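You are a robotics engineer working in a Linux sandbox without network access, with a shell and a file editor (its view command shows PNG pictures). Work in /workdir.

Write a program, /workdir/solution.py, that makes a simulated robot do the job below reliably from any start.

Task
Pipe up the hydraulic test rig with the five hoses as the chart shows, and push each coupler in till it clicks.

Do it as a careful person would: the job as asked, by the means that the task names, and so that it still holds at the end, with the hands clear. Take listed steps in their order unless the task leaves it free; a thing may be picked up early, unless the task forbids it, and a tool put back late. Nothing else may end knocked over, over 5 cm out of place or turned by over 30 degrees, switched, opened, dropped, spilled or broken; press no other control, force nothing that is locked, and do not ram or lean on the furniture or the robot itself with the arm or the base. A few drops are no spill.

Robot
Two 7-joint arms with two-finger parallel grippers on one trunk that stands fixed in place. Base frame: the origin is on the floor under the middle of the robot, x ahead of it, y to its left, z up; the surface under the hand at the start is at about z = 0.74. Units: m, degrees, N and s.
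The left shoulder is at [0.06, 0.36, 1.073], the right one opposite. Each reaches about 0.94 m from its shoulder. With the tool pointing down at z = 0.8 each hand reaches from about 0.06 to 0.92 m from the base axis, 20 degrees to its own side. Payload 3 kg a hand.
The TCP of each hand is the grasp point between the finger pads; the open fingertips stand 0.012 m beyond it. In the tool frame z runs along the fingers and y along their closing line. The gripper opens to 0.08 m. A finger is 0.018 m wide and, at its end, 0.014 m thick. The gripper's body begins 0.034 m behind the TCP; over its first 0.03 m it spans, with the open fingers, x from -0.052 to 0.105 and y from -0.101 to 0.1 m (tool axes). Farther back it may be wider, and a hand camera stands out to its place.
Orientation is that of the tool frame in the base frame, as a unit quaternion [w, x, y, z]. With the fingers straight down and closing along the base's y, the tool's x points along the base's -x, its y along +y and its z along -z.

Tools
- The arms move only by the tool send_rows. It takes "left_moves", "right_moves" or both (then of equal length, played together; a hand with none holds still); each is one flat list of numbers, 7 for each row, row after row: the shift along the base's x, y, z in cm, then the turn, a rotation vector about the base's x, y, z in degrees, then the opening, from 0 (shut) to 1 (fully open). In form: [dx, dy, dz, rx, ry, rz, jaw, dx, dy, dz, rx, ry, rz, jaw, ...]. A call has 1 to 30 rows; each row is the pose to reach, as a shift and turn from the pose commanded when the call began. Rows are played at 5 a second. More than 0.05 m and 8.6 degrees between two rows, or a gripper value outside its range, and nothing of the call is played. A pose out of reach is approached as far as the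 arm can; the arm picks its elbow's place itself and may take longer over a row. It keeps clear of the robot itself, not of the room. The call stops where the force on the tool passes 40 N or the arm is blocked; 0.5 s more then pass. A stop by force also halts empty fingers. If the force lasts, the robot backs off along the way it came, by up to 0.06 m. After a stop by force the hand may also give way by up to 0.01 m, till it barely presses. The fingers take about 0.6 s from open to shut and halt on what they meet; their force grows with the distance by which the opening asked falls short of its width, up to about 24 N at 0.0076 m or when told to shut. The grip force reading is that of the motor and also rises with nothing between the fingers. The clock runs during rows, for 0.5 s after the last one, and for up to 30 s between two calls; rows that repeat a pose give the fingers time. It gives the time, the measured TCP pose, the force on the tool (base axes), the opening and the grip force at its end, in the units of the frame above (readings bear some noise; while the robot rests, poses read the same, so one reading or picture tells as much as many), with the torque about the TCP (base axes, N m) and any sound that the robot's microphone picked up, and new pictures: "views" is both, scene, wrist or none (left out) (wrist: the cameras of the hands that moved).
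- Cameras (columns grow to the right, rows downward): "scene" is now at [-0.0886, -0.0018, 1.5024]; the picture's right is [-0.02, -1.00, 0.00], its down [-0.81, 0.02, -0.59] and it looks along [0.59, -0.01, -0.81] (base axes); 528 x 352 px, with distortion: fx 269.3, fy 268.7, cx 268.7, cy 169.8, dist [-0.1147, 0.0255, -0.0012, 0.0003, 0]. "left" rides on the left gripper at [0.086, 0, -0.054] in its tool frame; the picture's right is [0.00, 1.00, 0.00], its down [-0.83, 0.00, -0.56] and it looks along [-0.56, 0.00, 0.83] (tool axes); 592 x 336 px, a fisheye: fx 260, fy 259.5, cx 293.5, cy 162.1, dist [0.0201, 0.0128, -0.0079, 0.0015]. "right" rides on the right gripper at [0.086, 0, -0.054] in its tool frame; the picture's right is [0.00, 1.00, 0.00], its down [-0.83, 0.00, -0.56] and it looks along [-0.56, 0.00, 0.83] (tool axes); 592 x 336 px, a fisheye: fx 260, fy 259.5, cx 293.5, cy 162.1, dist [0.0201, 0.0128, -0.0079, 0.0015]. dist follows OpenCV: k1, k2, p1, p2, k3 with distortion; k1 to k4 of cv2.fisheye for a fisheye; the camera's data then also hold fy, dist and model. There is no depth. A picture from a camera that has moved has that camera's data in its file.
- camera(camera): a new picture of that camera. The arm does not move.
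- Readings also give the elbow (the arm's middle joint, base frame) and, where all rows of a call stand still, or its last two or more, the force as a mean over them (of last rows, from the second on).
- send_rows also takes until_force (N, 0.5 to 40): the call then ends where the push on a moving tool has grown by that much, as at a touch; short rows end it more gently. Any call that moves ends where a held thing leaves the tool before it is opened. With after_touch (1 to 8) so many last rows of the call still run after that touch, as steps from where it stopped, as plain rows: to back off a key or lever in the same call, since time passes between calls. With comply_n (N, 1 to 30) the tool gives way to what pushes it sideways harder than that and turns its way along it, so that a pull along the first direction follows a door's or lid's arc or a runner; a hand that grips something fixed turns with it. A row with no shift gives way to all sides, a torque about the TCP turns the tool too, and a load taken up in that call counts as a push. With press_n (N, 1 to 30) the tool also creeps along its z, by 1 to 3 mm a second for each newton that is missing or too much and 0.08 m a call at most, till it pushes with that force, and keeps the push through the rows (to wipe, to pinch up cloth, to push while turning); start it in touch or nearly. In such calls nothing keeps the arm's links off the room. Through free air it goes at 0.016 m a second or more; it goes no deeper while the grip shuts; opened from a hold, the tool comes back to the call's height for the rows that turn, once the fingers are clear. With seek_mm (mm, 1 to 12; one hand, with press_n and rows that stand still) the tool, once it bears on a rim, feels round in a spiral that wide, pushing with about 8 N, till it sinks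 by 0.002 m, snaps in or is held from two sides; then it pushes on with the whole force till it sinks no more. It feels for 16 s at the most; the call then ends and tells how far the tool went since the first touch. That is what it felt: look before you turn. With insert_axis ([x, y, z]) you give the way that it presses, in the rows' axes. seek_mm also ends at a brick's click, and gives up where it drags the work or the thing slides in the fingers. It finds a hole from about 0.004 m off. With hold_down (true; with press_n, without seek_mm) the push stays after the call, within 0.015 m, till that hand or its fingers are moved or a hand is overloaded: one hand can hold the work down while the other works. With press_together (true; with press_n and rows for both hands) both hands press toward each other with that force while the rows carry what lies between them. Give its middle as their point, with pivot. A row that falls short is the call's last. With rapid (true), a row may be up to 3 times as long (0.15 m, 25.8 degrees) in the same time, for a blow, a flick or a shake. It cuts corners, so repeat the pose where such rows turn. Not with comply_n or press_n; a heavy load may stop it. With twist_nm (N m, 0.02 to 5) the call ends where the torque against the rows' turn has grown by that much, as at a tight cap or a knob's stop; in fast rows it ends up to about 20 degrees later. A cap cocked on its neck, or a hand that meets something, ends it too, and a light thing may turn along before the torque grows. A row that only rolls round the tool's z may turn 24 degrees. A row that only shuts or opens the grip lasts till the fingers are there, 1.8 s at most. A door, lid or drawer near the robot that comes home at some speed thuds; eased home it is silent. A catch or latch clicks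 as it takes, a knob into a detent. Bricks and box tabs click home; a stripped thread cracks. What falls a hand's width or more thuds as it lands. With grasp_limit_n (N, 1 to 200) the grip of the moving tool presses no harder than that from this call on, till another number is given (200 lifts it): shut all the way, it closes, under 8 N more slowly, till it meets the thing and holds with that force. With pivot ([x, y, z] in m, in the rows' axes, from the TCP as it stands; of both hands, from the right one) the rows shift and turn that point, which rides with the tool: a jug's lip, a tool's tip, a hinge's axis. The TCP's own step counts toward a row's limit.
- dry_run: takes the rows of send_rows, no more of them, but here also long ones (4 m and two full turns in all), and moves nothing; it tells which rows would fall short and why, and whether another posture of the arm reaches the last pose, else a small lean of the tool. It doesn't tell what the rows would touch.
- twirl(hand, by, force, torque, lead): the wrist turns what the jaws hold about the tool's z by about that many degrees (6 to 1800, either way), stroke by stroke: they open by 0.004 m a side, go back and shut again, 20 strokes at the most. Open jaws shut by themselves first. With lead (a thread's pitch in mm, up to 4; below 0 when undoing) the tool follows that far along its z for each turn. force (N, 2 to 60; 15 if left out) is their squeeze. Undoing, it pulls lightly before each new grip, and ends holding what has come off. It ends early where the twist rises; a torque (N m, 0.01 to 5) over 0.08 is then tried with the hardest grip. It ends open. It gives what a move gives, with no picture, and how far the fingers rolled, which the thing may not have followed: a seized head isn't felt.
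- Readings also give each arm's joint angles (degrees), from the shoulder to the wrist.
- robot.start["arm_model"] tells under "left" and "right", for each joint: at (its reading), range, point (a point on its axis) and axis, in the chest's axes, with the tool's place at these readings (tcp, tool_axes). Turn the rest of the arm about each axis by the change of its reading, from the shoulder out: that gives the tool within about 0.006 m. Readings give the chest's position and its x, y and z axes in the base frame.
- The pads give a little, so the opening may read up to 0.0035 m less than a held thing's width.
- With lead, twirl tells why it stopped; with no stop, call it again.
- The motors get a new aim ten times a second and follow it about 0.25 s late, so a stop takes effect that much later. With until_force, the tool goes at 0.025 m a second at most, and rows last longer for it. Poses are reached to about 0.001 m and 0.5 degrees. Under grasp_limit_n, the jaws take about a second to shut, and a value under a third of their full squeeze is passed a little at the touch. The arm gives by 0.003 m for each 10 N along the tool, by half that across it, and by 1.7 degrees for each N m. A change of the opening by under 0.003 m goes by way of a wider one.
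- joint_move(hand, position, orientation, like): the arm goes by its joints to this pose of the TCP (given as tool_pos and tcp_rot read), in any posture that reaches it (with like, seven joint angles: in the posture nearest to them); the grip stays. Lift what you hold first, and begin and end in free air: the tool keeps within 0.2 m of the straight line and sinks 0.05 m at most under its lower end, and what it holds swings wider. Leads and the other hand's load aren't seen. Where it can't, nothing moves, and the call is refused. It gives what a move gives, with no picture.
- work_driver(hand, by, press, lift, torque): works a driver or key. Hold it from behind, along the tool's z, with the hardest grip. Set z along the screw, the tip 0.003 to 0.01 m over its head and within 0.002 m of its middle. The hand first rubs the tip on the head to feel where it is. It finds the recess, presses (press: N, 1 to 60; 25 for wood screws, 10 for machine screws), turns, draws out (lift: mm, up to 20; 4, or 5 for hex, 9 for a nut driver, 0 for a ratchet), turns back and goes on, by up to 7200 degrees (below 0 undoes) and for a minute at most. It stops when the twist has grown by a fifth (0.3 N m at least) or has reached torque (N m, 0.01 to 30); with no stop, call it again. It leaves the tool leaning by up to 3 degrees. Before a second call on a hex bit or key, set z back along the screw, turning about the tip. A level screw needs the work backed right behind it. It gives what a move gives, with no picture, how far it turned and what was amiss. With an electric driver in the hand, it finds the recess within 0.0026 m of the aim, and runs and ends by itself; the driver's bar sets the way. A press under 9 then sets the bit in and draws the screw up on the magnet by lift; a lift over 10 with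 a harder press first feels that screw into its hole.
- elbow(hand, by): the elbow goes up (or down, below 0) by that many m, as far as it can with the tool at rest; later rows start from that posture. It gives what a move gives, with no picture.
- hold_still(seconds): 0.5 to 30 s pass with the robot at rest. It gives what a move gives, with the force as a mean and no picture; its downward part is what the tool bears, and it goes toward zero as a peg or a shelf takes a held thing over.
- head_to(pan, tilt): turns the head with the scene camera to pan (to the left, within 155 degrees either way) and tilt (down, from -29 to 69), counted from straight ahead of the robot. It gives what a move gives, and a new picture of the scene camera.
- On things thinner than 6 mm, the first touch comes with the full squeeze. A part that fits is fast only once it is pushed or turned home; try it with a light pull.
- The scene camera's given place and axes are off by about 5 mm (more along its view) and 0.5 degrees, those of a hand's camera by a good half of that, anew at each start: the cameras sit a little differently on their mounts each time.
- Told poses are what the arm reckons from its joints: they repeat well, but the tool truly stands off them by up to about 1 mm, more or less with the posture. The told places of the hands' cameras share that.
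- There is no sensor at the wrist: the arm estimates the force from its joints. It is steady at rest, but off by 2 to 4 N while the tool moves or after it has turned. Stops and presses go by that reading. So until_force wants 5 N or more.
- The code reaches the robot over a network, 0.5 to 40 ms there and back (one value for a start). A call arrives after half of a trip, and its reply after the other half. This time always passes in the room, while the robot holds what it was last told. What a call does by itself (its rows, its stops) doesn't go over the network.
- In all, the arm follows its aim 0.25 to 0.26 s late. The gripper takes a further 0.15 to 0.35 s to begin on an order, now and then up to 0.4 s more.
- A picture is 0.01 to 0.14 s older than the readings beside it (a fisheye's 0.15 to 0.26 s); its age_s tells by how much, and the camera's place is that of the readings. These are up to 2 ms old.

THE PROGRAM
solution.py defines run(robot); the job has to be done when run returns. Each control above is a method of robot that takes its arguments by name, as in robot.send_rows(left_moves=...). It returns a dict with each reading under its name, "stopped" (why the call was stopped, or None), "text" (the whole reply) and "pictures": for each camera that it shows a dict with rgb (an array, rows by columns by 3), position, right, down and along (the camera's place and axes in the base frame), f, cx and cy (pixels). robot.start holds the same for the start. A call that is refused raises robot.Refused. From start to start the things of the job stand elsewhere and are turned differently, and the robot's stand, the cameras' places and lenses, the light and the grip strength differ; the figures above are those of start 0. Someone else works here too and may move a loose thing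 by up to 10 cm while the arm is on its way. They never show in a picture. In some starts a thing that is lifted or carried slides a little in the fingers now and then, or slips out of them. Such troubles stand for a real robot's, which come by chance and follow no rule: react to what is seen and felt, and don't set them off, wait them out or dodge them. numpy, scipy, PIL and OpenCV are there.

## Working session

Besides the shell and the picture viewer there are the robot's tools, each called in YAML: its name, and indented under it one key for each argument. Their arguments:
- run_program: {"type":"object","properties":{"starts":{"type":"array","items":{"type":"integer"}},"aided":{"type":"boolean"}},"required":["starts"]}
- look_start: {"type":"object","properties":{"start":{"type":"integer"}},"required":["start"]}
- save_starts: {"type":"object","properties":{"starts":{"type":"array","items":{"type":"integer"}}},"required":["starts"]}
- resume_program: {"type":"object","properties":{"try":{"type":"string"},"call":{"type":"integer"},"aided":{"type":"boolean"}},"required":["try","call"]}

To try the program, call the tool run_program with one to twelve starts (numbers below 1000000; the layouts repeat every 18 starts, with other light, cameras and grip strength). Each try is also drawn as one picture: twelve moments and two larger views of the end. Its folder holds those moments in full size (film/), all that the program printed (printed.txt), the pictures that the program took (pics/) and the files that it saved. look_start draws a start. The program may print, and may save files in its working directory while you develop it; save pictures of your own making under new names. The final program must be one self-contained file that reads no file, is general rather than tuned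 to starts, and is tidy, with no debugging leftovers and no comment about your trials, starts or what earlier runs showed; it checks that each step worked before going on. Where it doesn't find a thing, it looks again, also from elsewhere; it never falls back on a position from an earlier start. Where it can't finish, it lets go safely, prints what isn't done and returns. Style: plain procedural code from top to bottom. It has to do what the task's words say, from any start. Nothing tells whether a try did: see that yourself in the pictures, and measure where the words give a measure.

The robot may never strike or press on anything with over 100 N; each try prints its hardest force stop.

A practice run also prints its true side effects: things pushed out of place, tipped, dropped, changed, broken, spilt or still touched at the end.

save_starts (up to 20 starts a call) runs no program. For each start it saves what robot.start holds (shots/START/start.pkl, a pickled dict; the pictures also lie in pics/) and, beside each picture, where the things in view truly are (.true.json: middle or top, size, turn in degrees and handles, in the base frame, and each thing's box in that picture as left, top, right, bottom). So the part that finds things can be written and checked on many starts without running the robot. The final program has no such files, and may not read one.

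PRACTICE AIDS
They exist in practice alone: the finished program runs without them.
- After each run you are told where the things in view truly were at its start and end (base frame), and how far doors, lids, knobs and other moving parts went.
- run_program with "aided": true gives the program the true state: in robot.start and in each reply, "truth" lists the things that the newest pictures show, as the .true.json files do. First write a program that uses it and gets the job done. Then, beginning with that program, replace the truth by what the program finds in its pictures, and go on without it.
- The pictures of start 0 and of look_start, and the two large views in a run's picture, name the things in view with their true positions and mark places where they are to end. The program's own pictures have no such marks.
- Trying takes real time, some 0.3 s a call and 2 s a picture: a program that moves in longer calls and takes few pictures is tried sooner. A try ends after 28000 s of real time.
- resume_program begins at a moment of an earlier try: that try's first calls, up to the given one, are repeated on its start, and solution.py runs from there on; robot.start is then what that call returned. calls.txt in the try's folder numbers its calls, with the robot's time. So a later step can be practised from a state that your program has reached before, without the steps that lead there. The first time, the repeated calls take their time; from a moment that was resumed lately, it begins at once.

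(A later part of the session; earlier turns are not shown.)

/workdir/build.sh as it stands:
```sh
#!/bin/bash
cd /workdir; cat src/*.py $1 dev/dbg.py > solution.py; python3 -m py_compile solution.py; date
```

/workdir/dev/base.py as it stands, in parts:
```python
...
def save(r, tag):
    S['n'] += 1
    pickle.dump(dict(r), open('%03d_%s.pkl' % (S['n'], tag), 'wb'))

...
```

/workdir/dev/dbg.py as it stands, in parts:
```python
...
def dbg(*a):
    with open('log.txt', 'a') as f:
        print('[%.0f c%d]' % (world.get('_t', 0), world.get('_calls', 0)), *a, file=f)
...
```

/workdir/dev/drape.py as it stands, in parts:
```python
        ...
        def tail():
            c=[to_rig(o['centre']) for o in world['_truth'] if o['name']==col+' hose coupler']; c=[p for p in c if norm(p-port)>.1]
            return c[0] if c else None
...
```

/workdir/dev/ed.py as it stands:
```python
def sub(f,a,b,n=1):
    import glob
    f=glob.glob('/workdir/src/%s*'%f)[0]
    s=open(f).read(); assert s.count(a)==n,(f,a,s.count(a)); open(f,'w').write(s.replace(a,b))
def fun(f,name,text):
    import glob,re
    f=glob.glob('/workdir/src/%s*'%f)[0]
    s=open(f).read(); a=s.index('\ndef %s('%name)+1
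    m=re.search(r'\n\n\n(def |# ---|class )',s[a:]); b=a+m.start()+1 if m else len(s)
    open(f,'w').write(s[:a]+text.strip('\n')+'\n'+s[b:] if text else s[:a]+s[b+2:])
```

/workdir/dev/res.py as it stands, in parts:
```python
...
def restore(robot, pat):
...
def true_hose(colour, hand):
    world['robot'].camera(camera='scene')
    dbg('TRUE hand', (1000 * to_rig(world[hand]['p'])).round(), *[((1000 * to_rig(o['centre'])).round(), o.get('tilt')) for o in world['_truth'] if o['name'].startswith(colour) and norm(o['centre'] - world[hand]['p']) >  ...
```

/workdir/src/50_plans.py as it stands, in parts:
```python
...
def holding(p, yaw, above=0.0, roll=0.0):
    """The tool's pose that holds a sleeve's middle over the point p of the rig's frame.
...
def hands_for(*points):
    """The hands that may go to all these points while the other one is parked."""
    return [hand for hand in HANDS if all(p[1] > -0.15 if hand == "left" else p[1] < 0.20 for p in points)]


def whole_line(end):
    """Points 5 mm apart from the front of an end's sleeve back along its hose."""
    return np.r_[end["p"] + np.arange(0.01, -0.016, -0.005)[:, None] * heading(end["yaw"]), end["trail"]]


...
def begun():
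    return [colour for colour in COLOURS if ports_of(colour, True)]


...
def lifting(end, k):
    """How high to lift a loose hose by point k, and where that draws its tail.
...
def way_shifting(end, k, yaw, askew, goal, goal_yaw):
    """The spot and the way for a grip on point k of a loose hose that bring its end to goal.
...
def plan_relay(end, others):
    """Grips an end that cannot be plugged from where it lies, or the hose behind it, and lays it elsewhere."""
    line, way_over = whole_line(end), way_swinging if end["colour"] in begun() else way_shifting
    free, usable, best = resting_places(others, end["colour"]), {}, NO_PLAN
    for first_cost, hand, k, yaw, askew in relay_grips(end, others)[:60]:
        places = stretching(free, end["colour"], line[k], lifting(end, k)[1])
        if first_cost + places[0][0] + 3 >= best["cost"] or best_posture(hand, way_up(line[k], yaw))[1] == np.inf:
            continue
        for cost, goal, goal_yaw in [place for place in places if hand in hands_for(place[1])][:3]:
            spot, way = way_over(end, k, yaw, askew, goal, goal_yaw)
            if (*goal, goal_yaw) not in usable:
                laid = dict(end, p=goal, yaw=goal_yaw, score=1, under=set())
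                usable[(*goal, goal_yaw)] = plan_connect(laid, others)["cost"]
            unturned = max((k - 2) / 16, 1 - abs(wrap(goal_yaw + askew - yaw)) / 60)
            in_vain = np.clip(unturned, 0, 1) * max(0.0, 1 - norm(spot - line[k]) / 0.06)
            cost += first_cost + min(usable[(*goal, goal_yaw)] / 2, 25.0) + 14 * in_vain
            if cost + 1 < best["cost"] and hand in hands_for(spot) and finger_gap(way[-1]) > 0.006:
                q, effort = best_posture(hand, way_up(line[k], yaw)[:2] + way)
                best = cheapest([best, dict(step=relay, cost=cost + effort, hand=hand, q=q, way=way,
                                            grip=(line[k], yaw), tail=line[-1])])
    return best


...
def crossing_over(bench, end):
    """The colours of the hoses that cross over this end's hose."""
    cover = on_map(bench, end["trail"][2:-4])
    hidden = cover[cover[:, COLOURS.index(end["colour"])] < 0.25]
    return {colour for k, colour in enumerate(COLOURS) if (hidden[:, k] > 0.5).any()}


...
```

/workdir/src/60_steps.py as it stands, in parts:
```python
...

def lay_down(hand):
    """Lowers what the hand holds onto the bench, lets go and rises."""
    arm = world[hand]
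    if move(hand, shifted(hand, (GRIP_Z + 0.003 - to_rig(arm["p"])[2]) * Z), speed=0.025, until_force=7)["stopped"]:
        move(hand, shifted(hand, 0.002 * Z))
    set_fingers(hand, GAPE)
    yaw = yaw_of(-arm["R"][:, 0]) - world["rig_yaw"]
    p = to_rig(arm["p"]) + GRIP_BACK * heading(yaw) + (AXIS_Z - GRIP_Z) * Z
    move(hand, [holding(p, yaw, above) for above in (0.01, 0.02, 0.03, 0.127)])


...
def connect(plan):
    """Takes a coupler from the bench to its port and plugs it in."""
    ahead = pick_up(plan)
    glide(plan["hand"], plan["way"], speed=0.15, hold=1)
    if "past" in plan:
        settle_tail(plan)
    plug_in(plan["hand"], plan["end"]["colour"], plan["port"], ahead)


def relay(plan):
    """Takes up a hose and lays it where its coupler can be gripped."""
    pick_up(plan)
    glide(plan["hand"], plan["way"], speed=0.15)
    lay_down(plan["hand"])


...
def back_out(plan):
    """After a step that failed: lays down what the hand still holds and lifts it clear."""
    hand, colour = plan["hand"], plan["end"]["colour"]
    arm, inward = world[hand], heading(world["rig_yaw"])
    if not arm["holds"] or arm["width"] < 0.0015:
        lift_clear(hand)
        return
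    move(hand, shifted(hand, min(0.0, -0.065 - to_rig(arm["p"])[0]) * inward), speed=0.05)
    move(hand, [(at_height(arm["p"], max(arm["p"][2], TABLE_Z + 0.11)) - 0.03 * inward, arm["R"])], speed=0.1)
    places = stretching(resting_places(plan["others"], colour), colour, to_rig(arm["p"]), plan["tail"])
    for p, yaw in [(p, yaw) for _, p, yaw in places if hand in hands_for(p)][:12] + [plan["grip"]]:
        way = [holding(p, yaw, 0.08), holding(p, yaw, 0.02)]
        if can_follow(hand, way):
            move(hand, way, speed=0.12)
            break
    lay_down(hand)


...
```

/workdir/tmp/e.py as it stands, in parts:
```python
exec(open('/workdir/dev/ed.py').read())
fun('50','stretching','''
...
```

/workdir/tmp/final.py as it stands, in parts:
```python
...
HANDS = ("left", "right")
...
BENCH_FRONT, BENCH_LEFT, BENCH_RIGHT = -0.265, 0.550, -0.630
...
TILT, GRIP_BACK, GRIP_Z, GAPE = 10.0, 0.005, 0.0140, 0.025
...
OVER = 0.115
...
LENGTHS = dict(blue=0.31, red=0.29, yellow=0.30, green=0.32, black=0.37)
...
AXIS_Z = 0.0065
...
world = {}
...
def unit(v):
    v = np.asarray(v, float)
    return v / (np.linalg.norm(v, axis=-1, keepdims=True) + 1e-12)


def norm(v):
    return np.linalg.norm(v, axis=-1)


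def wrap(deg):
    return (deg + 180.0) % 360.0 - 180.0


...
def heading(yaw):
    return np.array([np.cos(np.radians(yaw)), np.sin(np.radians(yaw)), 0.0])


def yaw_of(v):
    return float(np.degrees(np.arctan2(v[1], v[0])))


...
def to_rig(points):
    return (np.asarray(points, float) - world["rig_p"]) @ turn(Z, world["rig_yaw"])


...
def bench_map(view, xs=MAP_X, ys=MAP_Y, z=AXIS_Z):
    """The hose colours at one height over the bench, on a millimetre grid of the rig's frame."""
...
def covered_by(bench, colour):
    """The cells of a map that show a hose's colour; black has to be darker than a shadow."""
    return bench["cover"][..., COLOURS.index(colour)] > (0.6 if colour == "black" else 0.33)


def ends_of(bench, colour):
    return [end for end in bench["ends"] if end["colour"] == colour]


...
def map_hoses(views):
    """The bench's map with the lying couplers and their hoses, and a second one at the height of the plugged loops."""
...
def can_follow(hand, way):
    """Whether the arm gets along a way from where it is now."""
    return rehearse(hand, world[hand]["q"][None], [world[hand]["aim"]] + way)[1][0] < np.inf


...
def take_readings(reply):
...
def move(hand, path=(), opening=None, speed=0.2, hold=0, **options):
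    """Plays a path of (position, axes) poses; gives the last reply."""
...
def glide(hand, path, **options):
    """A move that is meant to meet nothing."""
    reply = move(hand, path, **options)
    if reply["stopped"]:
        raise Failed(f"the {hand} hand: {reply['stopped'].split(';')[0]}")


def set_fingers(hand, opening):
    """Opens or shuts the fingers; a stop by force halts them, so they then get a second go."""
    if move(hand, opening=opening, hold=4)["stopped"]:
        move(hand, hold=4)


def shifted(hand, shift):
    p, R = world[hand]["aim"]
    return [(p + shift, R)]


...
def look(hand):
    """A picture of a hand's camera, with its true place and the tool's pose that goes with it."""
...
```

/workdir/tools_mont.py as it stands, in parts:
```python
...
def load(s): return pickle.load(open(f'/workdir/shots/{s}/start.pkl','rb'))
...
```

resume_program:
  try: "034_start16"
  call: 221
  aided: true

```text
start 16: the program ran to its end; ended at 414 s after 24 calls; force stops 0; side effects: black hose is still touched; picture: runs/037_start16/film.png
truly, at the start (base frame, m): blue hose middle [0.334, 0.054, 0.744]; blue hose coupler middle [0.345, 0.203, 0.746], turned 49.0 degrees; blue hose coupler middle [0.324, -0.096, 0.746], turned 53.0 degrees; red hose middle [0.484, 0.236, 0.744]; red hose coupler middle [0.487, 0.376, 0.746], turned 42.0 degrees; red hose coupler middle [0.48, 0.096, 0.746], turned 55.0 degrees; yellow hose middle [0.487, -0.199, 0.744]; yellow hose coupler middle [0.482, -0.054, 0.746], turned 63.0 degrees; yellow hose coupler middle [0.493, -0.343, 0.746], turned 53.0 degrees; green hose middle [0.438, 0.162, 0.744]; green hose coupler middle [0.412, 0.315, 0.746], turned 58.0 degrees; green hose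 coupler middle [0.464, 0.009, 0.746], turned 95.0 degrees; black hose middle [0.431, -0.215, 0.744]; black hose coupler middle [0.405, -0.037, 0.746], turned 70.0 degrees; black hose coupler middle [0.456, -0.393, 0.746], turned 104.0 degrees
truly, at the end (base frame, m): blue hose middle [0.482, 0.172, 0.784]; blue hose coupler middle [0.551, 0.08, 0.79], turned 70.0 degrees; blue hose coupler middle [0.55, 0.245, 0.79], turned -134.0 degrees; red hose middle [0.482, 0.102, 0.778]; red hose coupler middle [0.551, 0.043, 0.79], turned 90.0 degrees; red hose coupler middle [0.55, 0.175, 0.79], turned -82.0 degrees; yellow hose middle [0.487, -0.198, 0.744]; yellow hose coupler middle [0.482, -0.053, 0.746], turned 90.0 degrees; yellow hose coupler middle [0.493, -0.343, 0.746], turned 86.0 degrees; green hose middle [0.438, 0.162, 0.744]; green hose coupler middle [0.412, 0.315, 0.746], turned 54.0 degrees; green hose coupler middle [0.464, 0.009, 0.746], turned 97.0 degrees; black hose middle [0.299, 0.104, 0.701]; black hose coupler middle [0.256, 0.1, 0.549], turned 56.0 degrees; black hose coupler middle [0.374, 0.183, 0.749], turned 10.0 degrees
```

resume_program:
  try: "034_start104"
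  call: 367
  aided: true

```text
start 104: the program ran to its end; ended at 760 s after 14 calls; force stops 0; side effects: yellow hose is still touched; picture: runs/038_start104/film.png
truly, at the start (base frame, m): blue hose middle [0.428, 0.192, 0.744]; blue hose coupler middle [0.407, 0.341, 0.746], turned 118.0 degrees; blue hose coupler middle [0.434, 0.041, 0.746], turned 108.0 degrees; red hose middle [0.548, 0.157, 0.744]; red hose coupler middle [0.586, 0.29, 0.746], turned 10.0 degrees; red hose coupler middle [0.526, 0.016, 0.746], turned 92.0 degrees; yellow hose middle [0.465, -0.254, 0.744]; yellow hose coupler middle [0.471, -0.109, 0.746], turned 38.0 degrees; yellow hose coupler middle [0.46, -0.399, 0.746], turned 25.0 degrees; green hose middle [0.404, -0.003, 0.744]; green hose coupler middle [0.36, 0.144, 0.746], turned 95.0 degrees; green hose coupler middle [0.424, -0.157, 0.746], turned 81.0 degrees; black hose middle [0.484, -0.425, 0.744]; black hose coupler middle [0.448, -0.249, 0.746], turned 95.0 degrees; black hose coupler middle [0.512, -0.603, 0.746], turned 106.0 degrees; hose chart middle [0.861, -0.13, 0.873], turned -89.0 degrees
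truly, at the end (base frame, m): blue hose middle [0.482, 0.105, 0.777]; blue hose coupler middle [0.551, 0.03, 0.79], turned -86.0 degrees; blue hose coupler middle [0.551, 0.195, 0.79], turned 131.0 degrees; red hose middle [0.484, 0.069, 0.782]; red hose coupler middle [0.55, 0.125, 0.789], turned 86.0 degrees; red hose coupler middle [0.551, -0.007, 0.79], turned 12.0 degrees; yellow hose middle [0.308, 0.033, 0.729]; yellow hose coupler middle [0.343, 0.134, 0.749], turned -171.0 degrees; yellow hose coupler middle [0.27, 0.011, 0.622], turned -73.0 degrees; green hose middle [0.394, -0.005, 0.744]; green hose coupler middle [0.399, 0.143, 0.746], turned -143.0 degrees; green hose coupler middle [0.454, -0.144, 0.747], turned -46.0 degrees; black hose middle [0.482, -0.243, 0.781]; black hose coupler middle [0.55, -0.118, 0.791], turned -18.0 degrees; black hose coupler middle [0.55, -0.37, 0.79], turned -92.0 degrees
```

```bash
cd /workdir && grep -h "TRUE\|heard" runs/037*/log.txt | cut -c1-200; echo; grep -h "TRUE\|heard" runs/038*/log.txt | cut -c1-200
```

```text
[401 c218] TRUE hand [-220. -411.  100.] (array([-192., -297.,   49.]), None) (array([-125., -140.,    6.]), 90) (array([-214., -456.,   77.]), 67)
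[402 c220] TRUE hand [-220. -410.  185.] (array([-200., -313.,  107.]), None) (array([-143., -180.,    9.]), 70) (array([-216., -456.,  162.]), 67)
[403 c222] TRUE hand [-220. -410.  268.] (array([-241., -376.,  157.]), None) (array([-211., -335.,   10.]), 68) (array([-217., -457.,  248.]), 70)
[404 c224] TRUE hand [-215. -331.  244.] (array([-249., -295.,  145.]), None) (array([-209., -327.,    9.]), 70) (array([-193., -371.,  221.]), 67)
[405 c226] TRUE hand [-210. -253.  220.] (array([-244., -246.,  124.]), None) (array([-203., -325.,    9.]), 70) (array([-175., -280.,  195.]), 65)
[407 c228] TRUE hand [-205. -175.  196.] (array([-244., -216.,  102.]), None) (array([-205., -323.,    7.]), 88) (array([-160., -184.,  174.]), 69)
[408 c230] TRUE hand [-201.  -95.  172.] (array([-231., -175.,   89.]), None) (array([-204., -314.,    8.]), 82) (array([-155.,  -86.,  152.]), 72)
[409 c232] TRUE hand [-195.  -18.  147.] (array([-251.,  -97.,   68.]), None) (array([-265., -241.,    6.]), 90) (array([-157.,    9.,  126.]), 70)
[410 c234] TRUE hand [-191.   62.  123.] (array([-248.,   10.,   20.]), None) (array([-299.,  -30., -143.]), 13) (array([-167.,  103.,  103.]), 71)
[412 c236] TRUE hand [-186.  140.   99.] (array([-252.,  112.,    3.]), None) (array([-319.,  130., -153.]), 23) (array([-182.,  188.,   80.]), 72)
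[413 c238] TRUE hand [-185.  129.   46.] (array([-259.,  101.,  -32.]), None) (array([-304.,  104., -187.]), 9) (array([-183.,  176.,   26.]), 70)
[414 c240] TRUE hand [-185.  130.   29.] (array([-260.,   99.,  -39.]), None) (array([-303.,   95., -191.]), 6) (array([-185.,  177.,    9.]), 71)

[754 c364] TRUE hand [-218. -142.  100.] (array([-189., -188.,   59.]), None) (array([-220.,  -80.,   47.]), 36) (array([ -86., -250.,    9.]), 74)
[755 c366] TRUE hand [-218. -141.  179.] (array([-241., -181.,  126.]), None) (array([-224.,  -83.,  122.]), 30) (array([-241., -233.,   17.]), 29)
[756 c368] TRUE hand [-216.  -62.  161.] (array([-240.,  -99.,  100.]), None) (array([-222.,   -4.,  105.]), 29) (array([-281., -157.,  -14.]), 25)
[757 c370] TRUE hand [-213.   18.  142.] (array([-241.,   -4.,   78.]), None) (array([-218.,   76.,   87.]), 30) (array([-281.,  -21.,  -43.]), 15)
[758 c372] TRUE hand [-210.   97.  125.] (array([-239.,   60.,   68.]), None) (array([-214.,  156.,   70.]), 30) (array([-284.,   -6.,  -41.]), 21)
[759 c374] TRUE hand [-210.  107.   82.] (array([-243.,   88.,   21.]), None) (array([-214.,  161.,   23.]), 23) (array([-276.,   75.,  -97.]), 9)
[760 c376] TRUE hand [-210.   99.   29.] (array([-253.,   77.,  -12.]), None) (array([-218.,  178.,    8.]), 76) (array([-291.,   55., -119.]), 6)
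```

```bash
cd /workdir && ls runs/035_start16 runs/035_start16/pics runs/036_start104; python3 - <<'E'
import pickle, numpy as np, glob
from PIL import Image
ims=[]
for d in ('035_start16','036_start104'):
    fs=sorted(glob.glob('runs/%s/*_x.pkl'%d))[:2]
    ims.append(np.hstack([np.asarray(pickle.load(open(f,'rb'))['view']['rgb']).astype('uint8') for f in fs]))
Image.fromarray(np.vstack(ims)).save('tmp/a.png')
E
cat src/30_hoses.py
```

```text
runs/035_start16:
001_x.pkl
002_x.pkl
003_x.pkl
004_x.pkl
calls.txt
film
film.png
log.txt
pics
printed.txt
solution.py

runs/035_start16/pics:
265_scene.json
265_scene.png
266_right.json
266_right.png
267_left.json
267_left.png
269_scene.json
269_scene.png
270_right.json
270_right.png
271_left.json
271_left.png

runs/036_start104:
001_x.pkl
002_x.pkl
003_x.pkl
004_x.pkl
calls.txt
film
film.png
log.txt
pics
printed.txt
solution.py


# ---------------------------------------------------------------- reading the chart, finding the hoses

def hidden_by_hand(view, points):
    """Whether the view's own fingers or palm stand between its camera and the points."""
    half = view["width"] / 2
    boxes = [(-0.012, 0.012, *sorted((s * (half - 0.003), s * (half + wide))), -0.04, far)
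             for s in (1, -1) for wide, far in ((0.019, 0.015), (0.040, -0.012))]
    boxes.append((-0.022, 0.022, -0.105, 0.105, -0.06, -0.032))
    eye, points = [(p - view["tool_p"]) @ view["tool_R"] for p in (view["p"], points)]
    return rays_hit_boxes(eye, points, np.array(boxes))


def against_ground(picture, seen):
    """Each pixel's colour as a share of that of the plain ground around it."""
    ground = np.median(picture[seen], 0) if seen.any() else np.ones(3, np.float32)
    for _ in range(2):
        ground = np.float32(cv2.medianBlur(np.uint8(np.where(seen[..., None], picture, ground)), 51))
        plain = (seen & (np.abs(picture - ground).max(-1) < 0.2 * ground.max(-1)))[..., None]
        weight = np.float32(plain) + 1e-3
        ground = cv2.blur(np.where(plain, picture, ground) * weight, (41, 41)) / cv2.blur(weight, (41, 41))[..., None]
    return np.where(seen[..., None], (picture + 1) / (ground + 1), 1)


def bench_colour(view):
    """The colour of the bench under a hand's camera."""
    return np.median(view["rgb"][20:140, 150:-150], (0, 1)) + 1


def colour_cover(share):
    """How much of each pixel each of the five hose colours covers; brass counts as yellow."""
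    tint, pure = [(s - s.mean(-1, keepdims=True)) / np.maximum(s.max(-1, keepdims=True), 0.5) for s in (share, SHARES)]
    toward = tint @ unit(pure).T
    cover = np.clip(np.where(toward == toward.max(-1, keepdims=True), 1.25 * toward / norm(pure) - 0.1, 0), 0, 1)
    black = np.clip((0.68 - share.max(-1)) / 0.33, 0, 1) * np.clip(1.3 - 3 * cover.max(-1), 0, 1)
    return np.float32(np.concatenate([cover, black[..., None]], -1))


def read_chart(view):
    """The two ports of each colour, from the order of the ten lines that leave the chart's terminals."""
    side, down = np.arange(0.5, -0.5, -0.001), np.arange(-0.2, 0.2, 0.001)
    board = np.array([0.28, 0.0, 0.13]) + side[None, :, None] * Y + down[:, None, None] * (turn(Y, 36) @ -Z)
    pixels = project(view, from_rig(board))
    cover = colour_cover(against_ground(sample(view["rgb"], pixels), in_picture(view, pixels)))
    cover = ndimage.minimum_filter1d(cover, 9, axis=0)
    labels = np.where(cover.max(-1) > 0.4, cover.argmax(-1), -1)
    votes, columns = {}, np.arange(len(side))
    for row, slope in itertools.product(range(0, len(down), 2), np.arange(-0.2, 0.21, 0.02)):
        line = labels[np.clip(row + slope * (columns - len(side) / 2), 0, len(down) - 1).astype(int), columns]
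        cuts = np.flatnonzero(np.diff(line)) + 1
        strokes = [int(line[a]) for a, b in zip(cuts, cuts[1:]) if line[a] >= 0 and 3 <= b - a <= 14]
        for first in range(len(strokes) - 9):
            order = tuple(strokes[first:first + 10])
            if all(order.count(k) == 2 for k in range(5)) and len(set(order[2:7])) == 5:
                votes[order] = votes.get(order, 0) + 1
    dbg('chart', votes)
    order = max(votes, key=votes.get, default=None)
    if order is None or votes[order] < max(5, 0.7 * sum(votes.values())):
        return None
    return {colour: [port for port in range(10) if order[port] == k] for k, colour in enumerate(COLOURS)}


def disc(radius):
    return np.float32(np.hypot(*np.mgrid[-9:10, -9:10]) < radius)


def bench_map(view, xs=MAP_X, ys=MAP_Y, z=AXIS_Z):
    """The hose colours at one height over the bench, on a millimetre grid of the rig's frame."""
    grid = np.stack(np.meshgrid(xs, ys, [z], indexing="ij"), -1)[:, :, 0]
    coarse = grid[1::3, 1::3]
    seen = (in_picture(view, project(view, from_rig(coarse)), 4) & ~hidden_by_hand(view, from_rig(coarse))
            & ~rays_hit_boxes(to_rig(view["p"]), coarse, RIG_BOXES, 0.004) & (coarse[..., 0] > BENCH_FRONT)
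            & (coarse[..., 1] < BENCH_LEFT) & (coarse[..., 1] > BENCH_RIGHT + 0.012))
    seen = cv2.resize(np.uint8(seen), grid.shape[1::-1], interpolation=cv2.INTER_NEAREST) > 0
    picture = sample(view["rgb"], project(view, from_rig(grid)), cv2.INTER_CUBIC).clip(0, 255)
    share = against_ground(picture, seen)
    cover = colour_cover(share)
    # A black sleeve's top may glare grey: that counts as black where black or brass encloses it.
    enclosed = cv2.morphologyEx(cover[..., BLACK] + cover[..., BRASS], cv2.MORPH_CLOSE, np.uint8(disc(8.5)))
    grey = np.clip((0.85 - share.max(-1)) / 0.15, 0, 1) * np.clip(1.3 - 3 * cover[..., :BLACK].max(-1), 0, 1)
    cover[..., BLACK] = np.maximum(cover[..., BLACK], np.minimum(grey, 2 * enclosed - 0.5))
    distance = np.where(seen, norm(grid - to_rig(view["p"])), np.inf)
    return dict(cover=cover, corner=np.array([xs[0], ys[0]]), range=distance)


def on_map(bench, points, layer="cover"):
    """A map's values at points of the rig's frame."""
    cells = np.rint((np.asarray(points)[..., :2] - bench["corner"]) * 1000).astype(int)
    cells = np.clip(cells, 0, np.array(bench[layer].shape[:2]) - 1)
    return bench[layer][cells[..., 0], cells[..., 1]]


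def patch(along, across):
    """A grid of level points, from millimetres."""
    return np.array(list(itertools.product(along, across, [0]))) / 1000


def find_ends(bench):
    """The couplers that lie on a map: colour, the sleeve's middle and the way the tip points."""
    yaws = np.arange(-180, 180, 3.0)
    spins = Rot.from_euler("z", yaws, degrees=True).as_matrix().transpose(0, 2, 1)
    ends = []
    for k, colour in enumerate(COLOURS):
        thick = cv2.filter2D(bench["cover"][..., k], -1, disc(6.6) / disc(6.6).sum())
        blobs, count = ndimage.label(thick > 0.72)
        for blob in range(1, count + 1):
            cells = np.argwhere(blobs == blob)
            p = at_height(bench["corner"] + np.average(cells, 0, thick[blobs == blob] - 0.7) / 1000, AXIS_Z)

            def cover(layer, along, across):
                return on_map(bench, p + patch(along, across) @ spins)[..., layer].reshape(len(yaws), len(along), -1)

            score = (cover(k, range(-9, 10, 2), range(-6, 7, 2)).mean((1, 2))
                     - cover(k, range(-16, 17, 2), (-13, -11, 11, 13)).mean((1, 2))
                     + 0.6 * cover(BRASS, range(-19, -12), range(-2, 3)).mean((1, 2))
                     + 0.4 * cover(BRASS, range(13, 20), range(-2, 3)).mean((1, 2))
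                     + cover(k, range(-38, -23, 2), range(-3, 4)).max(2).mean(1)
                     - cover(k, range(26, 39, 2), range(-3, 4)).max(2).mean(1))
            if 12 < len(cells) < 520 and score.max() > 1.3:
                ends.append(dict(colour=colour, p=p, yaw=float(yaws[score.argmax()]), score=float(score.max())))
    return ends


def follow_hose(bench, end):
    """Points along the hose behind a coupler, 5 mm apart, as far as it can be followed."""
    k = COLOURS.index(end["colour"])
    yaw, trail, lost = end["yaw"] + 180, [end["p"] - 0.02 * heading(end["yaw"])], 0
    bends = np.arange(-32, 33, 4.0)
    while len(trail) < (LENGTHS[end["colour"]] - 0.04) / 0.005 and lost < 9:
        ways = np.array([heading(yaw + bend) for bend in bends])
        cover = on_map(bench, trail[-1] + ways[:, None] * np.arange(0.003, 0.021, 0.002)[:, None])
        best = ((cover[..., k] + 0.3 * cover.max(-1)).mean(1) - (bends / 90) ** 2).argmax()
        yaw += bends[best]
        trail.append(trail[-1] + 0.005 * ways[best])
        lost = 0 if cover[best, :2, k].max() > 0.25 else lost + 1
    return np.array(trail[:len(trail) - lost])


def ports_of(colour, plugged):
    return [port for port in world["chart"][colour] if (port in world["plugged"]) == plugged]


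def covered_by(bench, colour):
    """The cells of a map that show a hose's colour; black has to be darker than a shadow."""
    return bench["cover"][..., COLOURS.index(colour)] > (0.6 if colour == "black" else 0.33)


def ends_of(bench, colour):
    return [end for end in bench["ends"] if end["colour"] == colour]


def last_seen(bench, colour, start):
    """Where a hose that comes from start goes out of sight, as a list of one end or none."""
    pieces, _ = ndimage.label(covered_by(bench, colour), np.ones((3, 3)))
    long_ones = [k + 1 for k, box in enumerate(ndimage.find_objects(pieces)) if norm(pieces[box].shape) > 35]
    if not long_ones:
        return []
    points = bench["corner"] + np.argwhere(np.isin(pieces, long_ones)) / 1000
    last = points[norm(points - start[:2]).argmax()]
    yaw = yaw_of(last - points[norm(points - last) < 0.03].mean(0))
    return [dict(colour=colour, p=at_height(last, AXIS_Z) + 0.017 * heading(yaw), yaw=yaw, score=0.0)]


def loose_ends(bench, colour):
    """A hose's unplugged ends; if no coupler shows, the place where the hose goes out of sight."""
    count, held = len(ports_of(colour, False)), ports_of(colour, True)
    ends = sorted(ends_of(bench, colour), key=lambda end: -end["score"])
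    return (ends or last_seen(bench, colour, PORTS[held[0]] if held else -0.05 * X))[:count]


def joined(maps):
    """One map from those of several views, each place from the nearest ones."""
    nearest = np.min([part["range"] for part in maps], 0)
    return dict(cover=np.max([part["cover"] * (part["range"] < nearest + 0.015)[..., None] for part in maps], 0),
                corner=maps[0]["corner"])


def map_hoses(views):
    """The bench's map with the lying couplers and their hoses, and a second one at the height of the plugged loops."""
    maps = [bench_map(view) for view in views]
    bench = dict(joined(maps), ends=[], loops=joined([bench_map(view, LOOPS_X, LOOPS_Y, LOOPS_Z) for view in views]))
    found = [(on_map(part, end["p"], "range") - 0.15 * end["score"], end) for part in maps for end in find_ends(part)]
    for _, end in sorted(found, key=lambda pair: pair[0]):
        twins = [other for other in ends_of(bench, end["colour"]) if norm(other["p"] - end["p"]) < 0.025]
        around = on_map(bench, end["p"] + patch(range(-8, 9), range(-8, 9)))[:, COLOURS.index(end["colour"])]
        if around.mean() > 0.35 and not twins:
            bench["ends"].append(end)
    ends = [end for colour in COLOURS for end in loose_ends(bench, colour)]
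    return dict(bench, ends=[dict(end, trail=follow_hose(bench, end)) for end in ends])


def sits_in_port(bench, views, colour, port):
    """Whether a hose of this colour leaves a port; a coloured sleeve, unlike a black one, shows that by itself."""
    k, view = COLOURS.index(colour), min(views, key=lambda view: norm(view["p"] - from_rig(PORTS[port])))
    sleeve = sample(view["rgb"], project(view, from_rig(PORTS[port] + patch(range(-17, -3), range(-3, 4))[None])))
    hose = on_map(bench["loops"], PORTS[port] + patch(range(-44, -24), range(-8, 9)))[:, [k, BRASS]]
    return (np.minimum(2 * hose.reshape(20, -1).max(1), 1).mean() > 0.6
            or colour != "black" and colour_cover(sleeve / bench_colour(view))[..., k].mean() > 0.6)
```

View /workdir/tmp/a.png

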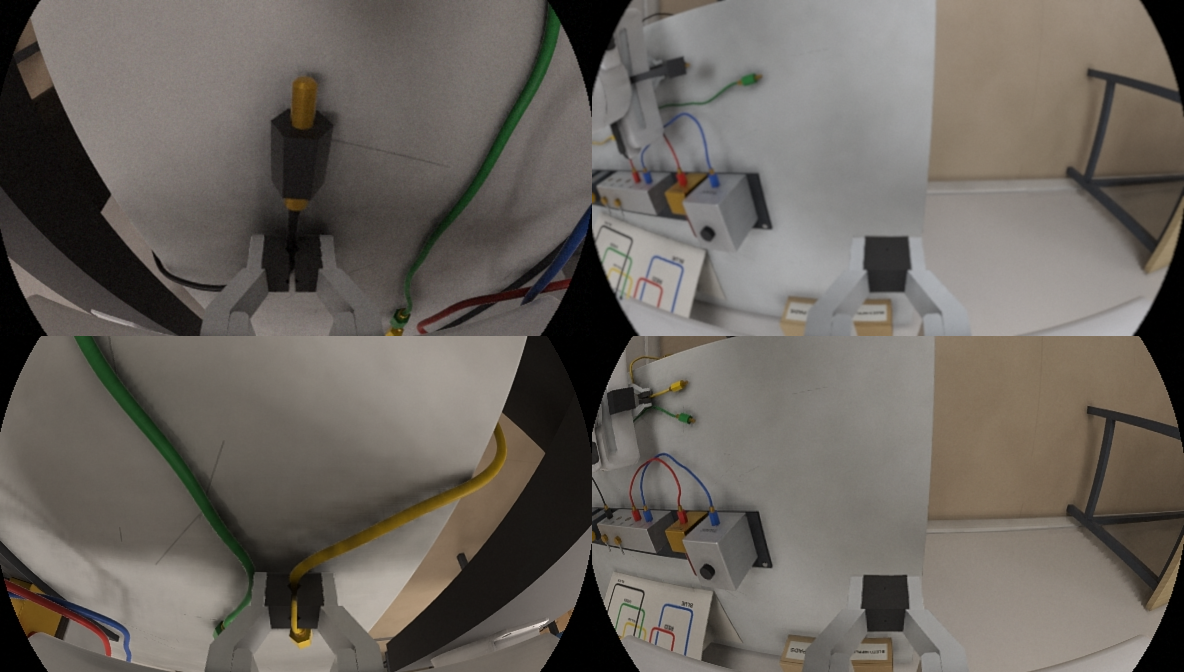

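```bash
cd /workdir && awk '/^def way_shifting/,/^def relay_grips/' tmp/src_031/50_plans.py; cat dev/pl.py | head -30; cat dev/edge.py; grep -h "PLAN" runs/0{22,23,24,25,30}_*/log.txt | awk '{print $5}' | sort | uniq -c
```

```text
def way_shifting(end, k, yaw, askew, goal, goal_yaw):
    """The same for a loose hose. It is lifted out where dragging might sweep it or another one off the bench."""
    line, behind, onward = whole_line(end), 0.005 * (k - 2), np.sign(goal_yaw) * Y
    spot, hanging = goal - min(behind, 0.1) * onward, LENGTHS[end["colour"]] - behind
    spot_yaw = (goal_yaw if behind < 0.05 else yaw_of(onward)) + 180 * round(askew / 180)
    if behind < 0.05 and line[-1, 0] > BENCH_FRONT + 0.03 and end["under"] <= set(begun()):
        way = way_up(line[k], yaw) + [holding(spot, spot_yaw, 0.08)]
    else:
        high = max(hanging - 0.06, OVER)
        way = way_up(line[k], yaw, high) + [holding(spot - max(hanging - HANG - 0.02, 0.0) * onward, spot_yaw, high)]
    return spot, way[1:] + [holding(spot, spot_yaw, 0.015)]


def relay_grips(end, others):
__name__='y'; exec(open('/workdir/dev/fin.py').read())
for a in sys.argv[1:]:
    b=anystate(a); print(a,end=' '); show(plan_next(b))
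import re,sys,glob
# for every step on a loose hose: the frontmost coupler that it moved
for d in sorted(sum([glob.glob('/workdir/runs/'+a) for a in sys.argv[1:]],[])):
    L=[l for l in open(d+'/log.txt') if re.search('ENDS|PLAN|FAILED',l)]; n=0; hist=[]
    E=lambda l:[(c,int(x),int(y),int(w),float(s)) for c,x,y,w,s in re.findall(r'(\w+)\((-?\d+),(-?\d+),(-?\d+)\)([\d.]+)',l)]
    for i,l in enumerate(L):
        m=re.search(r'c(\d+)\] PLAN (\d+) (\w+) (\w+) (\w+) (.*)',l)
        if not m: continue
        a=E(L[i-1]); nx=[x for x in L[i+1:] if 'ENDS' in x]
        if not nx: continue
        b=E(nx[0]); c=m[5][:3]
        moved=[e for e in b if not any(o[0]==e[0] and abs(o[1]-e[1])+abs(o[2]-e[2])<8 for o in a) and sum(o[0]==e[0] for o in a)==2 and not (m[3]=='connect' and e[0]==c)]
        lost=[k for k in {e[0] for e in a} if sum(e[0]==k for e in b)==0 and not (m[3]=='connect' and k==c)]
        if m[3]=='relay' and sum(e[0]==c for e in a)==2: hist.append(min([e[1] for e in moved]+[0]))
        if lost or any(e[1]<-232 for e in moved): print(d[-12:],'c'+m[1],m[2],m[3],m[4][0],c,re.sub(r'\s+',' ',m[6]).replace('0.','.'),'=>',[e[:4] for e in moved if e[0]==c or e[1]<-232],'LOST' if lost else '',*lost)
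    print(d[-12:],sorted(hist))
    528 connect
     74 rake
    116 relay
```

```bash
cd /workdir && rm -rf tmp/src_034 && cp -r src tmp/src_034 && cat dev/ed.py && python3 - <<'E'
exec(open('dev/ed.py').read())
fun('50','lifting','''def lifting(end, k, flipped=False):
    """How high to lift a loose hose by point k, and where that draws its tail.

    It is lifted right out where dragging or turning it round might sweep it or another one off the bench.
    """
    line, hanging = whole_line(end), LENGTHS[end["colour"]] - 0.005 * (k - 2)
    dragged = k < 12 and not flipped and line[-1, 0] > BENCH_FRONT + 0.03 and end["under"] <= set(begun())
    high = OVER if dragged else max(hanging - 0.06, OVER)
    return high, line[k] + unit(line[-1] - line[k]) * min(norm(line[-1] - line[k]), hanging - 0.6 * high)
''')
fun('50','way_shifting','''def way_shifting(end, k, yaw, askew, goal, goal_yaw):
    """The spot and the way for a grip on point k of a loose hose that bring its end to goal.

    The hand turns before it travels, with the hose hanging well in from the bench's edge. The end ahead of
    the fingers is carried clear of the bench and laid down backward, or it would curl round them.
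    """
    p, behind, onward = whole_line(end)[k], 0.005 * (k - 2), np.sign(goal_yaw) * Y
    spot, beyond = goal - behind * onward, 0.7 * max(0.0, behind - 0.04) * onward
    spot_yaw = (goal_yaw if behind < 0.05 else yaw_of(onward)) + 180 * round(askew / 180)
    high, way = lifting(end, k, abs(wrap(spot_yaw - yaw)) > 90)[0], [holding(p, yaw, OVER)]
    for turned in np.linspace(yaw, yaw + wrap(spot_yaw - yaw), 4):
        depth = max(0.15 - 0.08 * heading(turned - askew)[0], 0.18 - 0.45 * high)
        way.append(holding(np.array([-depth, p[1], AXIS_Z]), turned, high))
    return spot, way + [holding(spot + beyond, spot_yaw, max(0.08, behind + 0.03)),
                        holding(spot, spot_yaw, 0.05), holding(spot, spot_yaw, 0.015)]
''')
sub('50','grip=(line[k], yaw), tail=line[-1])])','grip=(line[k], yaw), tail=line[-1], onward=np.sign(goal_yaw))])')
fun('60','lay_down','''def gripped(hand):
    """The place and yaw of a hand's grip in the rig's frame."""
    yaw = yaw_of(-world[hand]["R"][:, 0]) - world["rig_yaw"]
    return to_rig(world[hand]["p"]) + GRIP_BACK * heading(yaw) + (AXIS_Z - GRIP_Z) * Z, yaw


def haul_in(hand, colour, way, onward):
    """While a loose hose is seen to run over the bench's edge, lifts it right out and brings it down anew along way."""
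    for _ in range(0 if colour in begun() else 2):
        p, yaw = gripped(hand)
        edge = bench_map(look(hand, 'edge_' + colour), BENCH_FRONT + np.arange(0, 0.09, 0.001), p[1] + np.arange(-0.2, 0.2, 0.001))
        if not covered_by(edge, colour)[4:12].any(1).all():
            return
        dbg('NOTE hangs over')
        for back in (LENGTHS[colour] - 0.1, 0.1, 0.0):
            tops = [np.array([-0.135, side, AXIS_Z]) for side in (p[1], p[1] - onward * back)]
            again = [holding(top, yaw, LENGTHS[colour]) for top in tops] + way
            if hand in hands_for(*tops) and can_follow(hand, again):
                move(hand, again, speed=0.12, hold=1)
                break


def lay_down(hand):
    """Lowers what the hand holds onto the bench, lets go and rises."""
    down = shifted(hand, (GRIP_Z + 0.003 - to_rig(world[hand]["p"])[2]) * Z)
    if move(hand, down, speed=0.025, until_force=7)["stopped"]:
        move(hand, shifted(hand, 0.002 * Z))
    set_fingers(hand, GAPE)
    move(hand, [holding(*gripped(hand), above) for above in (0.01, 0.02, 0.03, 0.127)])
''')
sub('60','''    glide(plan["hand"], plan["way"], speed=0.15)
    lay_down(plan["hand"])''','''    glide(plan["hand"], plan["way"], speed=0.15, hold=1)
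    haul_in(plan["hand"], plan["end"]["colour"], plan["way"][-3:], plan["onward"])
    lay_down(plan["hand"])''')
sub('60','''            move(hand, way, speed=0.12)
            break''','''            move(hand, way, speed=0.12, hold=1)
            haul_in(hand, colour, way, np.sign(yaw))
            break''')
E
cat > tmp/x.py <<'E'

def run(robot):
    import pickle
    t = robot.start['time_s']
    col = 'yellow' if t > 600 else 'black'
    d, n = ('034_start104', 63) if t > 600 else ('034_start16', 40)
    restore(robot, '%s/%03d_over' % (d, n + 1))
    views = [pickle.load(open('/workdir/runs/%s/%03d_over.pkl' % (d, k), 'rb'))['view'] for k in (n, n + 1)]
    bench = map_hoses(views); take_readings(robot.start)
    for h in HANDS: world[h]['aim']=(world[h]['p'],world[h]['R'])
    h='right'; world[h]['opening']=0.0
    if t > 600:
        e=[-.213,-.062]; g=np.array([-.218,-.136,AXIS_Z]); goal=np.array([-.21,.18,AXIS_Z]); y0,gy,ask=93,85,0
    else:
        e=[-.21,-.46]; g=np.array([-.221,-.405,AXIS_Z]); goal=np.array([-.185,.18,AXIS_Z]); y0,gy,ask=107,80,180
    end=min(ends_of(bench,col),key=lambda x:norm(x['p'][:2]-e)); end=dict(end,under=crossing_over(bench,end)); k=int(norm(whole_line(end)-g).argmin())
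    spot,way=way_shifting(end,k,y0,ask,goal,gy); dbg('k',k)
    if to_rig(world[h]['p'])[1] < 0:
        dbg('follow', can_follow(h,way))
        move(h,way[:5],speed=.15); true_hose(col,h)
        move(h,way[5:],speed=.15,hold=1); true_hose(col,h)
    else: move(h,way[-1:],hold=1)
    haul_in(h,col,way[-3:],1); true_hose(col,h)
    lay_down(h); true_hose(col,h)
E
./build.sh "dev/res.py tmp/x.py"
```

```text
def sub(f,a,b,n=1):
    import glob
    f=glob.glob('/workdir/src/%s*'%f)[0]
    s=open(f).read(); assert s.count(a)==n,(f,a,s.count(a)); open(f,'w').write(s.replace(a,b))
def fun(f,name,text):
    import glob,re
    f=glob.glob('/workdir/src/%s*'%f)[0]
    s=open(f).read(); a=s.index('\ndef %s('%name)+1
    m=re.search(r'\n\n\n(def |# ---|class )',s[a:]); b=a+m.start()+1 if m else len(s)
    open(f,'w').write(s[:a]+text.strip('\n')+'\n'+s[b:] if text else s[:a]+s[b+2:])
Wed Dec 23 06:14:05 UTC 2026
```

resume_program:
  try: "034_start16"
  call: 221
  aided: true

```text
start 16: the program ran to its end; ended at 414 s after 13 calls; force stops 0; side effects: none; picture: runs/039_start16/film.png
truly, at the start (base frame, m): blue hose middle [0.334, 0.054, 0.744]; blue hose coupler middle [0.345, 0.203, 0.746], turned 49.0 degrees; blue hose coupler middle [0.324, -0.096, 0.746], turned 53.0 degrees; red hose middle [0.484, 0.236, 0.744]; red hose coupler middle [0.487, 0.376, 0.746], turned 42.0 degrees; red hose coupler middle [0.48, 0.096, 0.746], turned 55.0 degrees; yellow hose middle [0.487, -0.199, 0.744]; yellow hose coupler middle [0.482, -0.054, 0.746], turned 63.0 degrees; yellow hose coupler middle [0.493, -0.343, 0.746], turned 53.0 degrees; green hose middle [0.438, 0.162, 0.744]; green hose coupler middle [0.412, 0.315, 0.746],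 turned 58.0 degrees; green hose coupler middle [0.464, 0.009, 0.746], turned 95.0 degrees; black hose middle [0.431, -0.215, 0.744]; black hose coupler middle [0.405, -0.037, 0.746], turned 70.0 degrees; black hose coupler middle [0.456, -0.393, 0.746], turned 104.0 degrees
truly, at the end (base frame, m): blue hose middle [0.482, 0.172, 0.784]; blue hose coupler middle [0.551, 0.08, 0.79], turned 70.0 degrees; blue hose coupler middle [0.55, 0.245, 0.79], turned -134.0 degrees; red hose middle [0.482, 0.102, 0.778]; red hose coupler middle [0.551, 0.043, 0.79], turned 90.0 degrees; red hose coupler middle [0.55, 0.175, 0.79], turned -82.0 degrees; yellow hose middle [0.487, -0.198, 0.744]; yellow hose coupler middle [0.482, -0.053, 0.746], turned 90.0 degrees; yellow hose coupler middle [0.493, -0.343, 0.746], turned 86.0 degrees; green hose middle [0.438, 0.162, 0.744]; green hose coupler middle [0.412, 0.315, 0.746], turned 54.0 degrees; green hose coupler middle [0.464, 0.009, 0.746], turned 97.0 degrees; black hose middle [0.449, -0.442, 0.747]; black hose coupler middle [0.4, -0.319, 0.746], turned -20.0 degrees; black hose coupler middle [0.566, -0.406, 0.747], turned -22.0 degrees
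```

resume_program:
  try: "034_start104"
  call: 367
  aided: true

```text
start 104: the program ran to its end; ended at 765 s after 10 calls; force stops 0; side effects: none; picture: runs/040_start104/film.png
truly, at the start (base frame, m): blue hose middle [0.428, 0.192, 0.744]; blue hose coupler middle [0.407, 0.341, 0.746], turned 118.0 degrees; blue hose coupler middle [0.434, 0.041, 0.746], turned 108.0 degrees; red hose middle [0.548, 0.157, 0.744]; red hose coupler middle [0.586, 0.29, 0.746], turned 10.0 degrees; red hose coupler middle [0.526, 0.016, 0.746], turned 92.0 degrees; yellow hose middle [0.465, -0.254, 0.744]; yellow hose coupler middle [0.471, -0.109, 0.746], turned 38.0 degrees; yellow hose coupler middle [0.46, -0.399, 0.746], turned 25.0 degrees; green hose middle [0.404, -0.003, 0.744]; green hose coupler middle [0.36, 0.144, 0.746], turned 95.0 degrees; green hose coupler middle [0.424, -0.157, 0.746], turned 81.0 degrees; black hose middle [0.484, -0.425, 0.744]; black hose coupler middle [0.448, -0.249, 0.746], turned 95.0 degrees; black hose coupler middle [0.512, -0.603, 0.746], turned 106.0 degrees; hose chart middle [0.861, -0.13, 0.873], turned -89.0 degrees
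truly, at the end (base frame, m): blue hose middle [0.482, 0.105, 0.777]; blue hose coupler middle [0.551, 0.03, 0.79], turned -86.0 degrees; blue hose coupler middle [0.551, 0.195, 0.79], turned 131.0 degrees; red hose middle [0.484, 0.069, 0.782]; red hose coupler middle [0.55, 0.125, 0.789], turned 86.0 degrees; red hose coupler middle [0.551, -0.007, 0.79], turned 12.0 degrees; yellow hose middle [0.353, -0.008, 0.745]; yellow hose coupler middle [0.355, 0.136, 0.746], turned -41.0 degrees; yellow hose coupler middle [0.401, -0.138, 0.746], turned -124.0 degrees; green hose middle [0.402, -0.005, 0.744]; green hose coupler middle [0.4, 0.147, 0.746], turned -120.0 degrees; green hose coupler middle [0.455, -0.149, 0.747], turned -51.0 degrees; black hose middle [0.482, -0.243, 0.781]; black hose coupler middle [0.55, -0.118, 0.791], turned -18.0 degrees; black hose coupler middle [0.55, -0.37, 0.79], turned -92.0 degrees
```

resume_program:
  try: "034_start16"
  call: 224
  aided: true

```text
start 16: the program ran to its end; ended at 416 s after 8 calls; force stops 0; side effects: black hose a on the floor; picture: runs/041_start16/film.png
truly, at the start (base frame, m): blue hose middle [0.334, 0.054, 0.744]; blue hose coupler middle [0.345, 0.203, 0.746], turned 49.0 degrees; blue hose coupler middle [0.324, -0.096, 0.746], turned 53.0 degrees; red hose middle [0.484, 0.236, 0.744]; red hose coupler middle [0.487, 0.376, 0.746], turned 42.0 degrees; red hose coupler middle [0.48, 0.096, 0.746], turned 55.0 degrees; yellow hose middle [0.487, -0.199, 0.744]; yellow hose coupler middle [0.482, -0.054, 0.746], turned 63.0 degrees; yellow hose coupler middle [0.493, -0.343, 0.746], turned 53.0 degrees; green hose middle [0.438, 0.162, 0.744]; green hose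 coupler middle [0.412, 0.315, 0.746], turned 58.0 degrees; green hose coupler middle [0.464, 0.009, 0.746], turned 95.0 degrees; black hose middle [0.431, -0.215, 0.744]; black hose coupler middle [0.405, -0.037, 0.746], turned 70.0 degrees; black hose coupler middle [0.456, -0.393, 0.746], turned 104.0 degrees
truly, at the end (base frame, m): blue hose middle [0.482, 0.172, 0.784]; blue hose coupler middle [0.551, 0.08, 0.79], turned 70.0 degrees; blue hose coupler middle [0.55, 0.245, 0.79], turned -134.0 degrees; red hose middle [0.482, 0.102, 0.778]; red hose coupler middle [0.551, 0.043, 0.79], turned 90.0 degrees; red hose coupler middle [0.55, 0.175, 0.79], turned -82.0 degrees; yellow hose middle [0.487, -0.198, 0.744]; yellow hose coupler middle [0.482, -0.053, 0.746], turned 90.0 degrees; yellow hose coupler middle [0.493, -0.343, 0.746], turned 86.0 degrees; green hose middle [0.438, 0.162, 0.744]; green hose coupler middle [0.412, 0.315, 0.746], turned 54.0 degrees; green hose coupler middle [0.464, 0.009, 0.746], turned 97.0 degrees; black hose middle [0.223, 0.158, 0.048]; black hose coupler middle [0.382, 0.166, 0.008], turned -106.0 degrees; black hose coupler middle [0.142, 0.06, 0.13], turned 168.0 degrees
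```

resume_program:
  try: "034_start104"
  call: 369
  aided: true

```text
start 104: the program ran to its end; ended at 774 s after 10 calls; force stops 0; side effects: none; picture: runs/042_start104/film.png
truly, at the start (base frame, m): blue hose middle [0.428, 0.192, 0.744]; blue hose coupler middle [0.407, 0.341, 0.746], turned 118.0 degrees; blue hose coupler middle [0.434, 0.041, 0.746], turned 108.0 degrees; red hose middle [0.548, 0.157, 0.744]; red hose coupler middle [0.586, 0.29, 0.746], turned 10.0 degrees; red hose coupler middle [0.526, 0.016, 0.746], turned 92.0 degrees; yellow hose middle [0.465, -0.254, 0.744]; yellow hose coupler middle [0.471, -0.109, 0.746], turned 38.0 degrees; yellow hose coupler middle [0.46, -0.399, 0.746], turned 25.0 degrees; green hose middle [0.404, -0.003, 0.744]; green hose coupler middle [0.36, 0.144, 0.746], turned 95.0 degrees; green hose coupler middle [0.424, -0.157, 0.746], turned 81.0 degrees; black hose middle [0.484, -0.425, 0.744]; black hose coupler middle [0.448, -0.249, 0.746], turned 95.0 degrees; black hose coupler middle [0.512, -0.603, 0.746], turned 106.0 degrees; hose chart middle [0.861, -0.13, 0.873], turned -89.0 degrees
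truly, at the end (base frame, m): blue hose middle [0.482, 0.105, 0.777]; blue hose coupler middle [0.551, 0.03, 0.79], turned -86.0 degrees; blue hose coupler middle [0.551, 0.195, 0.79], turned 131.0 degrees; red hose middle [0.484, 0.069, 0.782]; red hose coupler middle [0.55, 0.125, 0.789], turned 86.0 degrees; red hose coupler middle [0.551, -0.007, 0.79], turned 12.0 degrees; yellow hose middle [0.33, -0.001, 0.749]; yellow hose coupler middle [0.327, 0.136, 0.747], turned -20.0 degrees; yellow hose coupler middle [0.402, -0.116, 0.746], turned -125.0 degrees; green hose middle [0.418, -0.008, 0.744]; green hose coupler middle [0.398, 0.144, 0.746], turned -116.0 degrees; green hose coupler middle [0.456, -0.158, 0.747], turned -70.0 degrees; black hose middle [0.482, -0.243, 0.781]; black hose coupler middle [0.55, -0.118, 0.791], turned -18.0 degrees; black hose coupler middle [0.55, -0.37, 0.79], turned -92.0 degrees
```

```bash
cd /workdir && for r in 039 040 041 042; do grep -h "TRUE\|heard\|NOTE\|follow\| k " runs/$r*/log.txt | cut -c1-200; echo; done
```

```text
[383 c216] k 13
[383 c216] follow False
[409 c219] TRUE hand [-110. -402.  268.] (array([-144., -403.,  158.]), None) (array([-154., -326.,   13.]), 57) (array([ -78., -367.,  250.]), 73)
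[410 c221] TRUE hand [-110. -401.  268.] (array([-144., -403.,  158.]), None) (array([-154., -326.,   12.]), 58) (array([ -78., -366.,  250.]), 73)
[410 c222] NOTE hangs over
[410 c223] NOTE hangs over
[410 c224] TRUE hand [-110. -401.  268.] (array([-144., -403.,  157.]), None) (array([-154., -326.,   12.]), 58) (array([ -78., -366.,  250.]), 73)
[413 c227]    . send_ r [-110.7, -401.9, 265.0] F [0.1, -0.5, -0.4] w 0.0252 0.1 q 64 -38 -62 144 -41 74 -208  the right forearm leant on something, up to 44 N heard: thud hardest press of base, trunk
[414 c229] TRUE hand [-111. -400.  268.] (array([-112., -448.,    7.]), None) (array([-160., -325.,    6.]), 90) (array([   6., -412.,    7.]), 90)

[738 c362] k 17
[738 c362] follow True
[756 c364] TRUE hand [-150. -142.  178.] (array([-147., -185.,  122.]), None) (array([-151.,  -83.,  124.]), 30) (array([-104., -244.,   17.]), 33)
[760 c366] TRUE hand [-210.  100.   29.] (array([-206.,   36.,   10.]), None) (array([-206.,  179.,    7.]), 82) (array([-160.,  -93.,    5.]), 90)
[760 c368] TRUE hand [-210.  100.   29.] (array([-206.,   36.,   10.]), None) (array([-206.,  179.,    7.]), 82) (array([-160.,  -93.,    5.]), 90)
[765 c372] TRUE hand [-210.   99.  143.] (array([-208.,   36.,    4.]), None) (array([-206.,  180.,    5.]), 90) (array([-160.,  -94.,    5.]), 90)

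[383 c216] k 13
[411 c218] NOTE hangs over
[411 c219] NOTE hangs over
[411 c220] TRUE hand [-185.  130.   29.] (array([-258.,   82.,  -37.]), None) (array([-299.,   47., -187.]), 5) (array([-184.,  177.,    9.]), 70)
[416 c223]    . send_ r [-185.1, 129.7, 144.0] F [-0.8, 0.3, 1.0] w 0.0252 0.0 q 35 27 24 112 -14 53 -204  heard: thud, thud, thud
[416 c224] TRUE hand [-185.  130.  144.] (array([-335.,  153., -684.]), None) (array([-176.,  159., -732.]), 102) (array([-419.,   55., -607.]), 105)

[738 c362] k 17
[760 c364] NOTE hangs over
[770 c368] TRUE hand [-210.  100.   29.] (array([-215.,   41.,    8.]), None) (array([-225.,  178.,    7.]), 79)
[774 c372] TRUE hand [-210.  100.  144.] (array([-231.,   43.,    8.]), None) (array([-234.,  180.,    6.]), 90) (array([-159.,  -72.,    5.]), 90)
```

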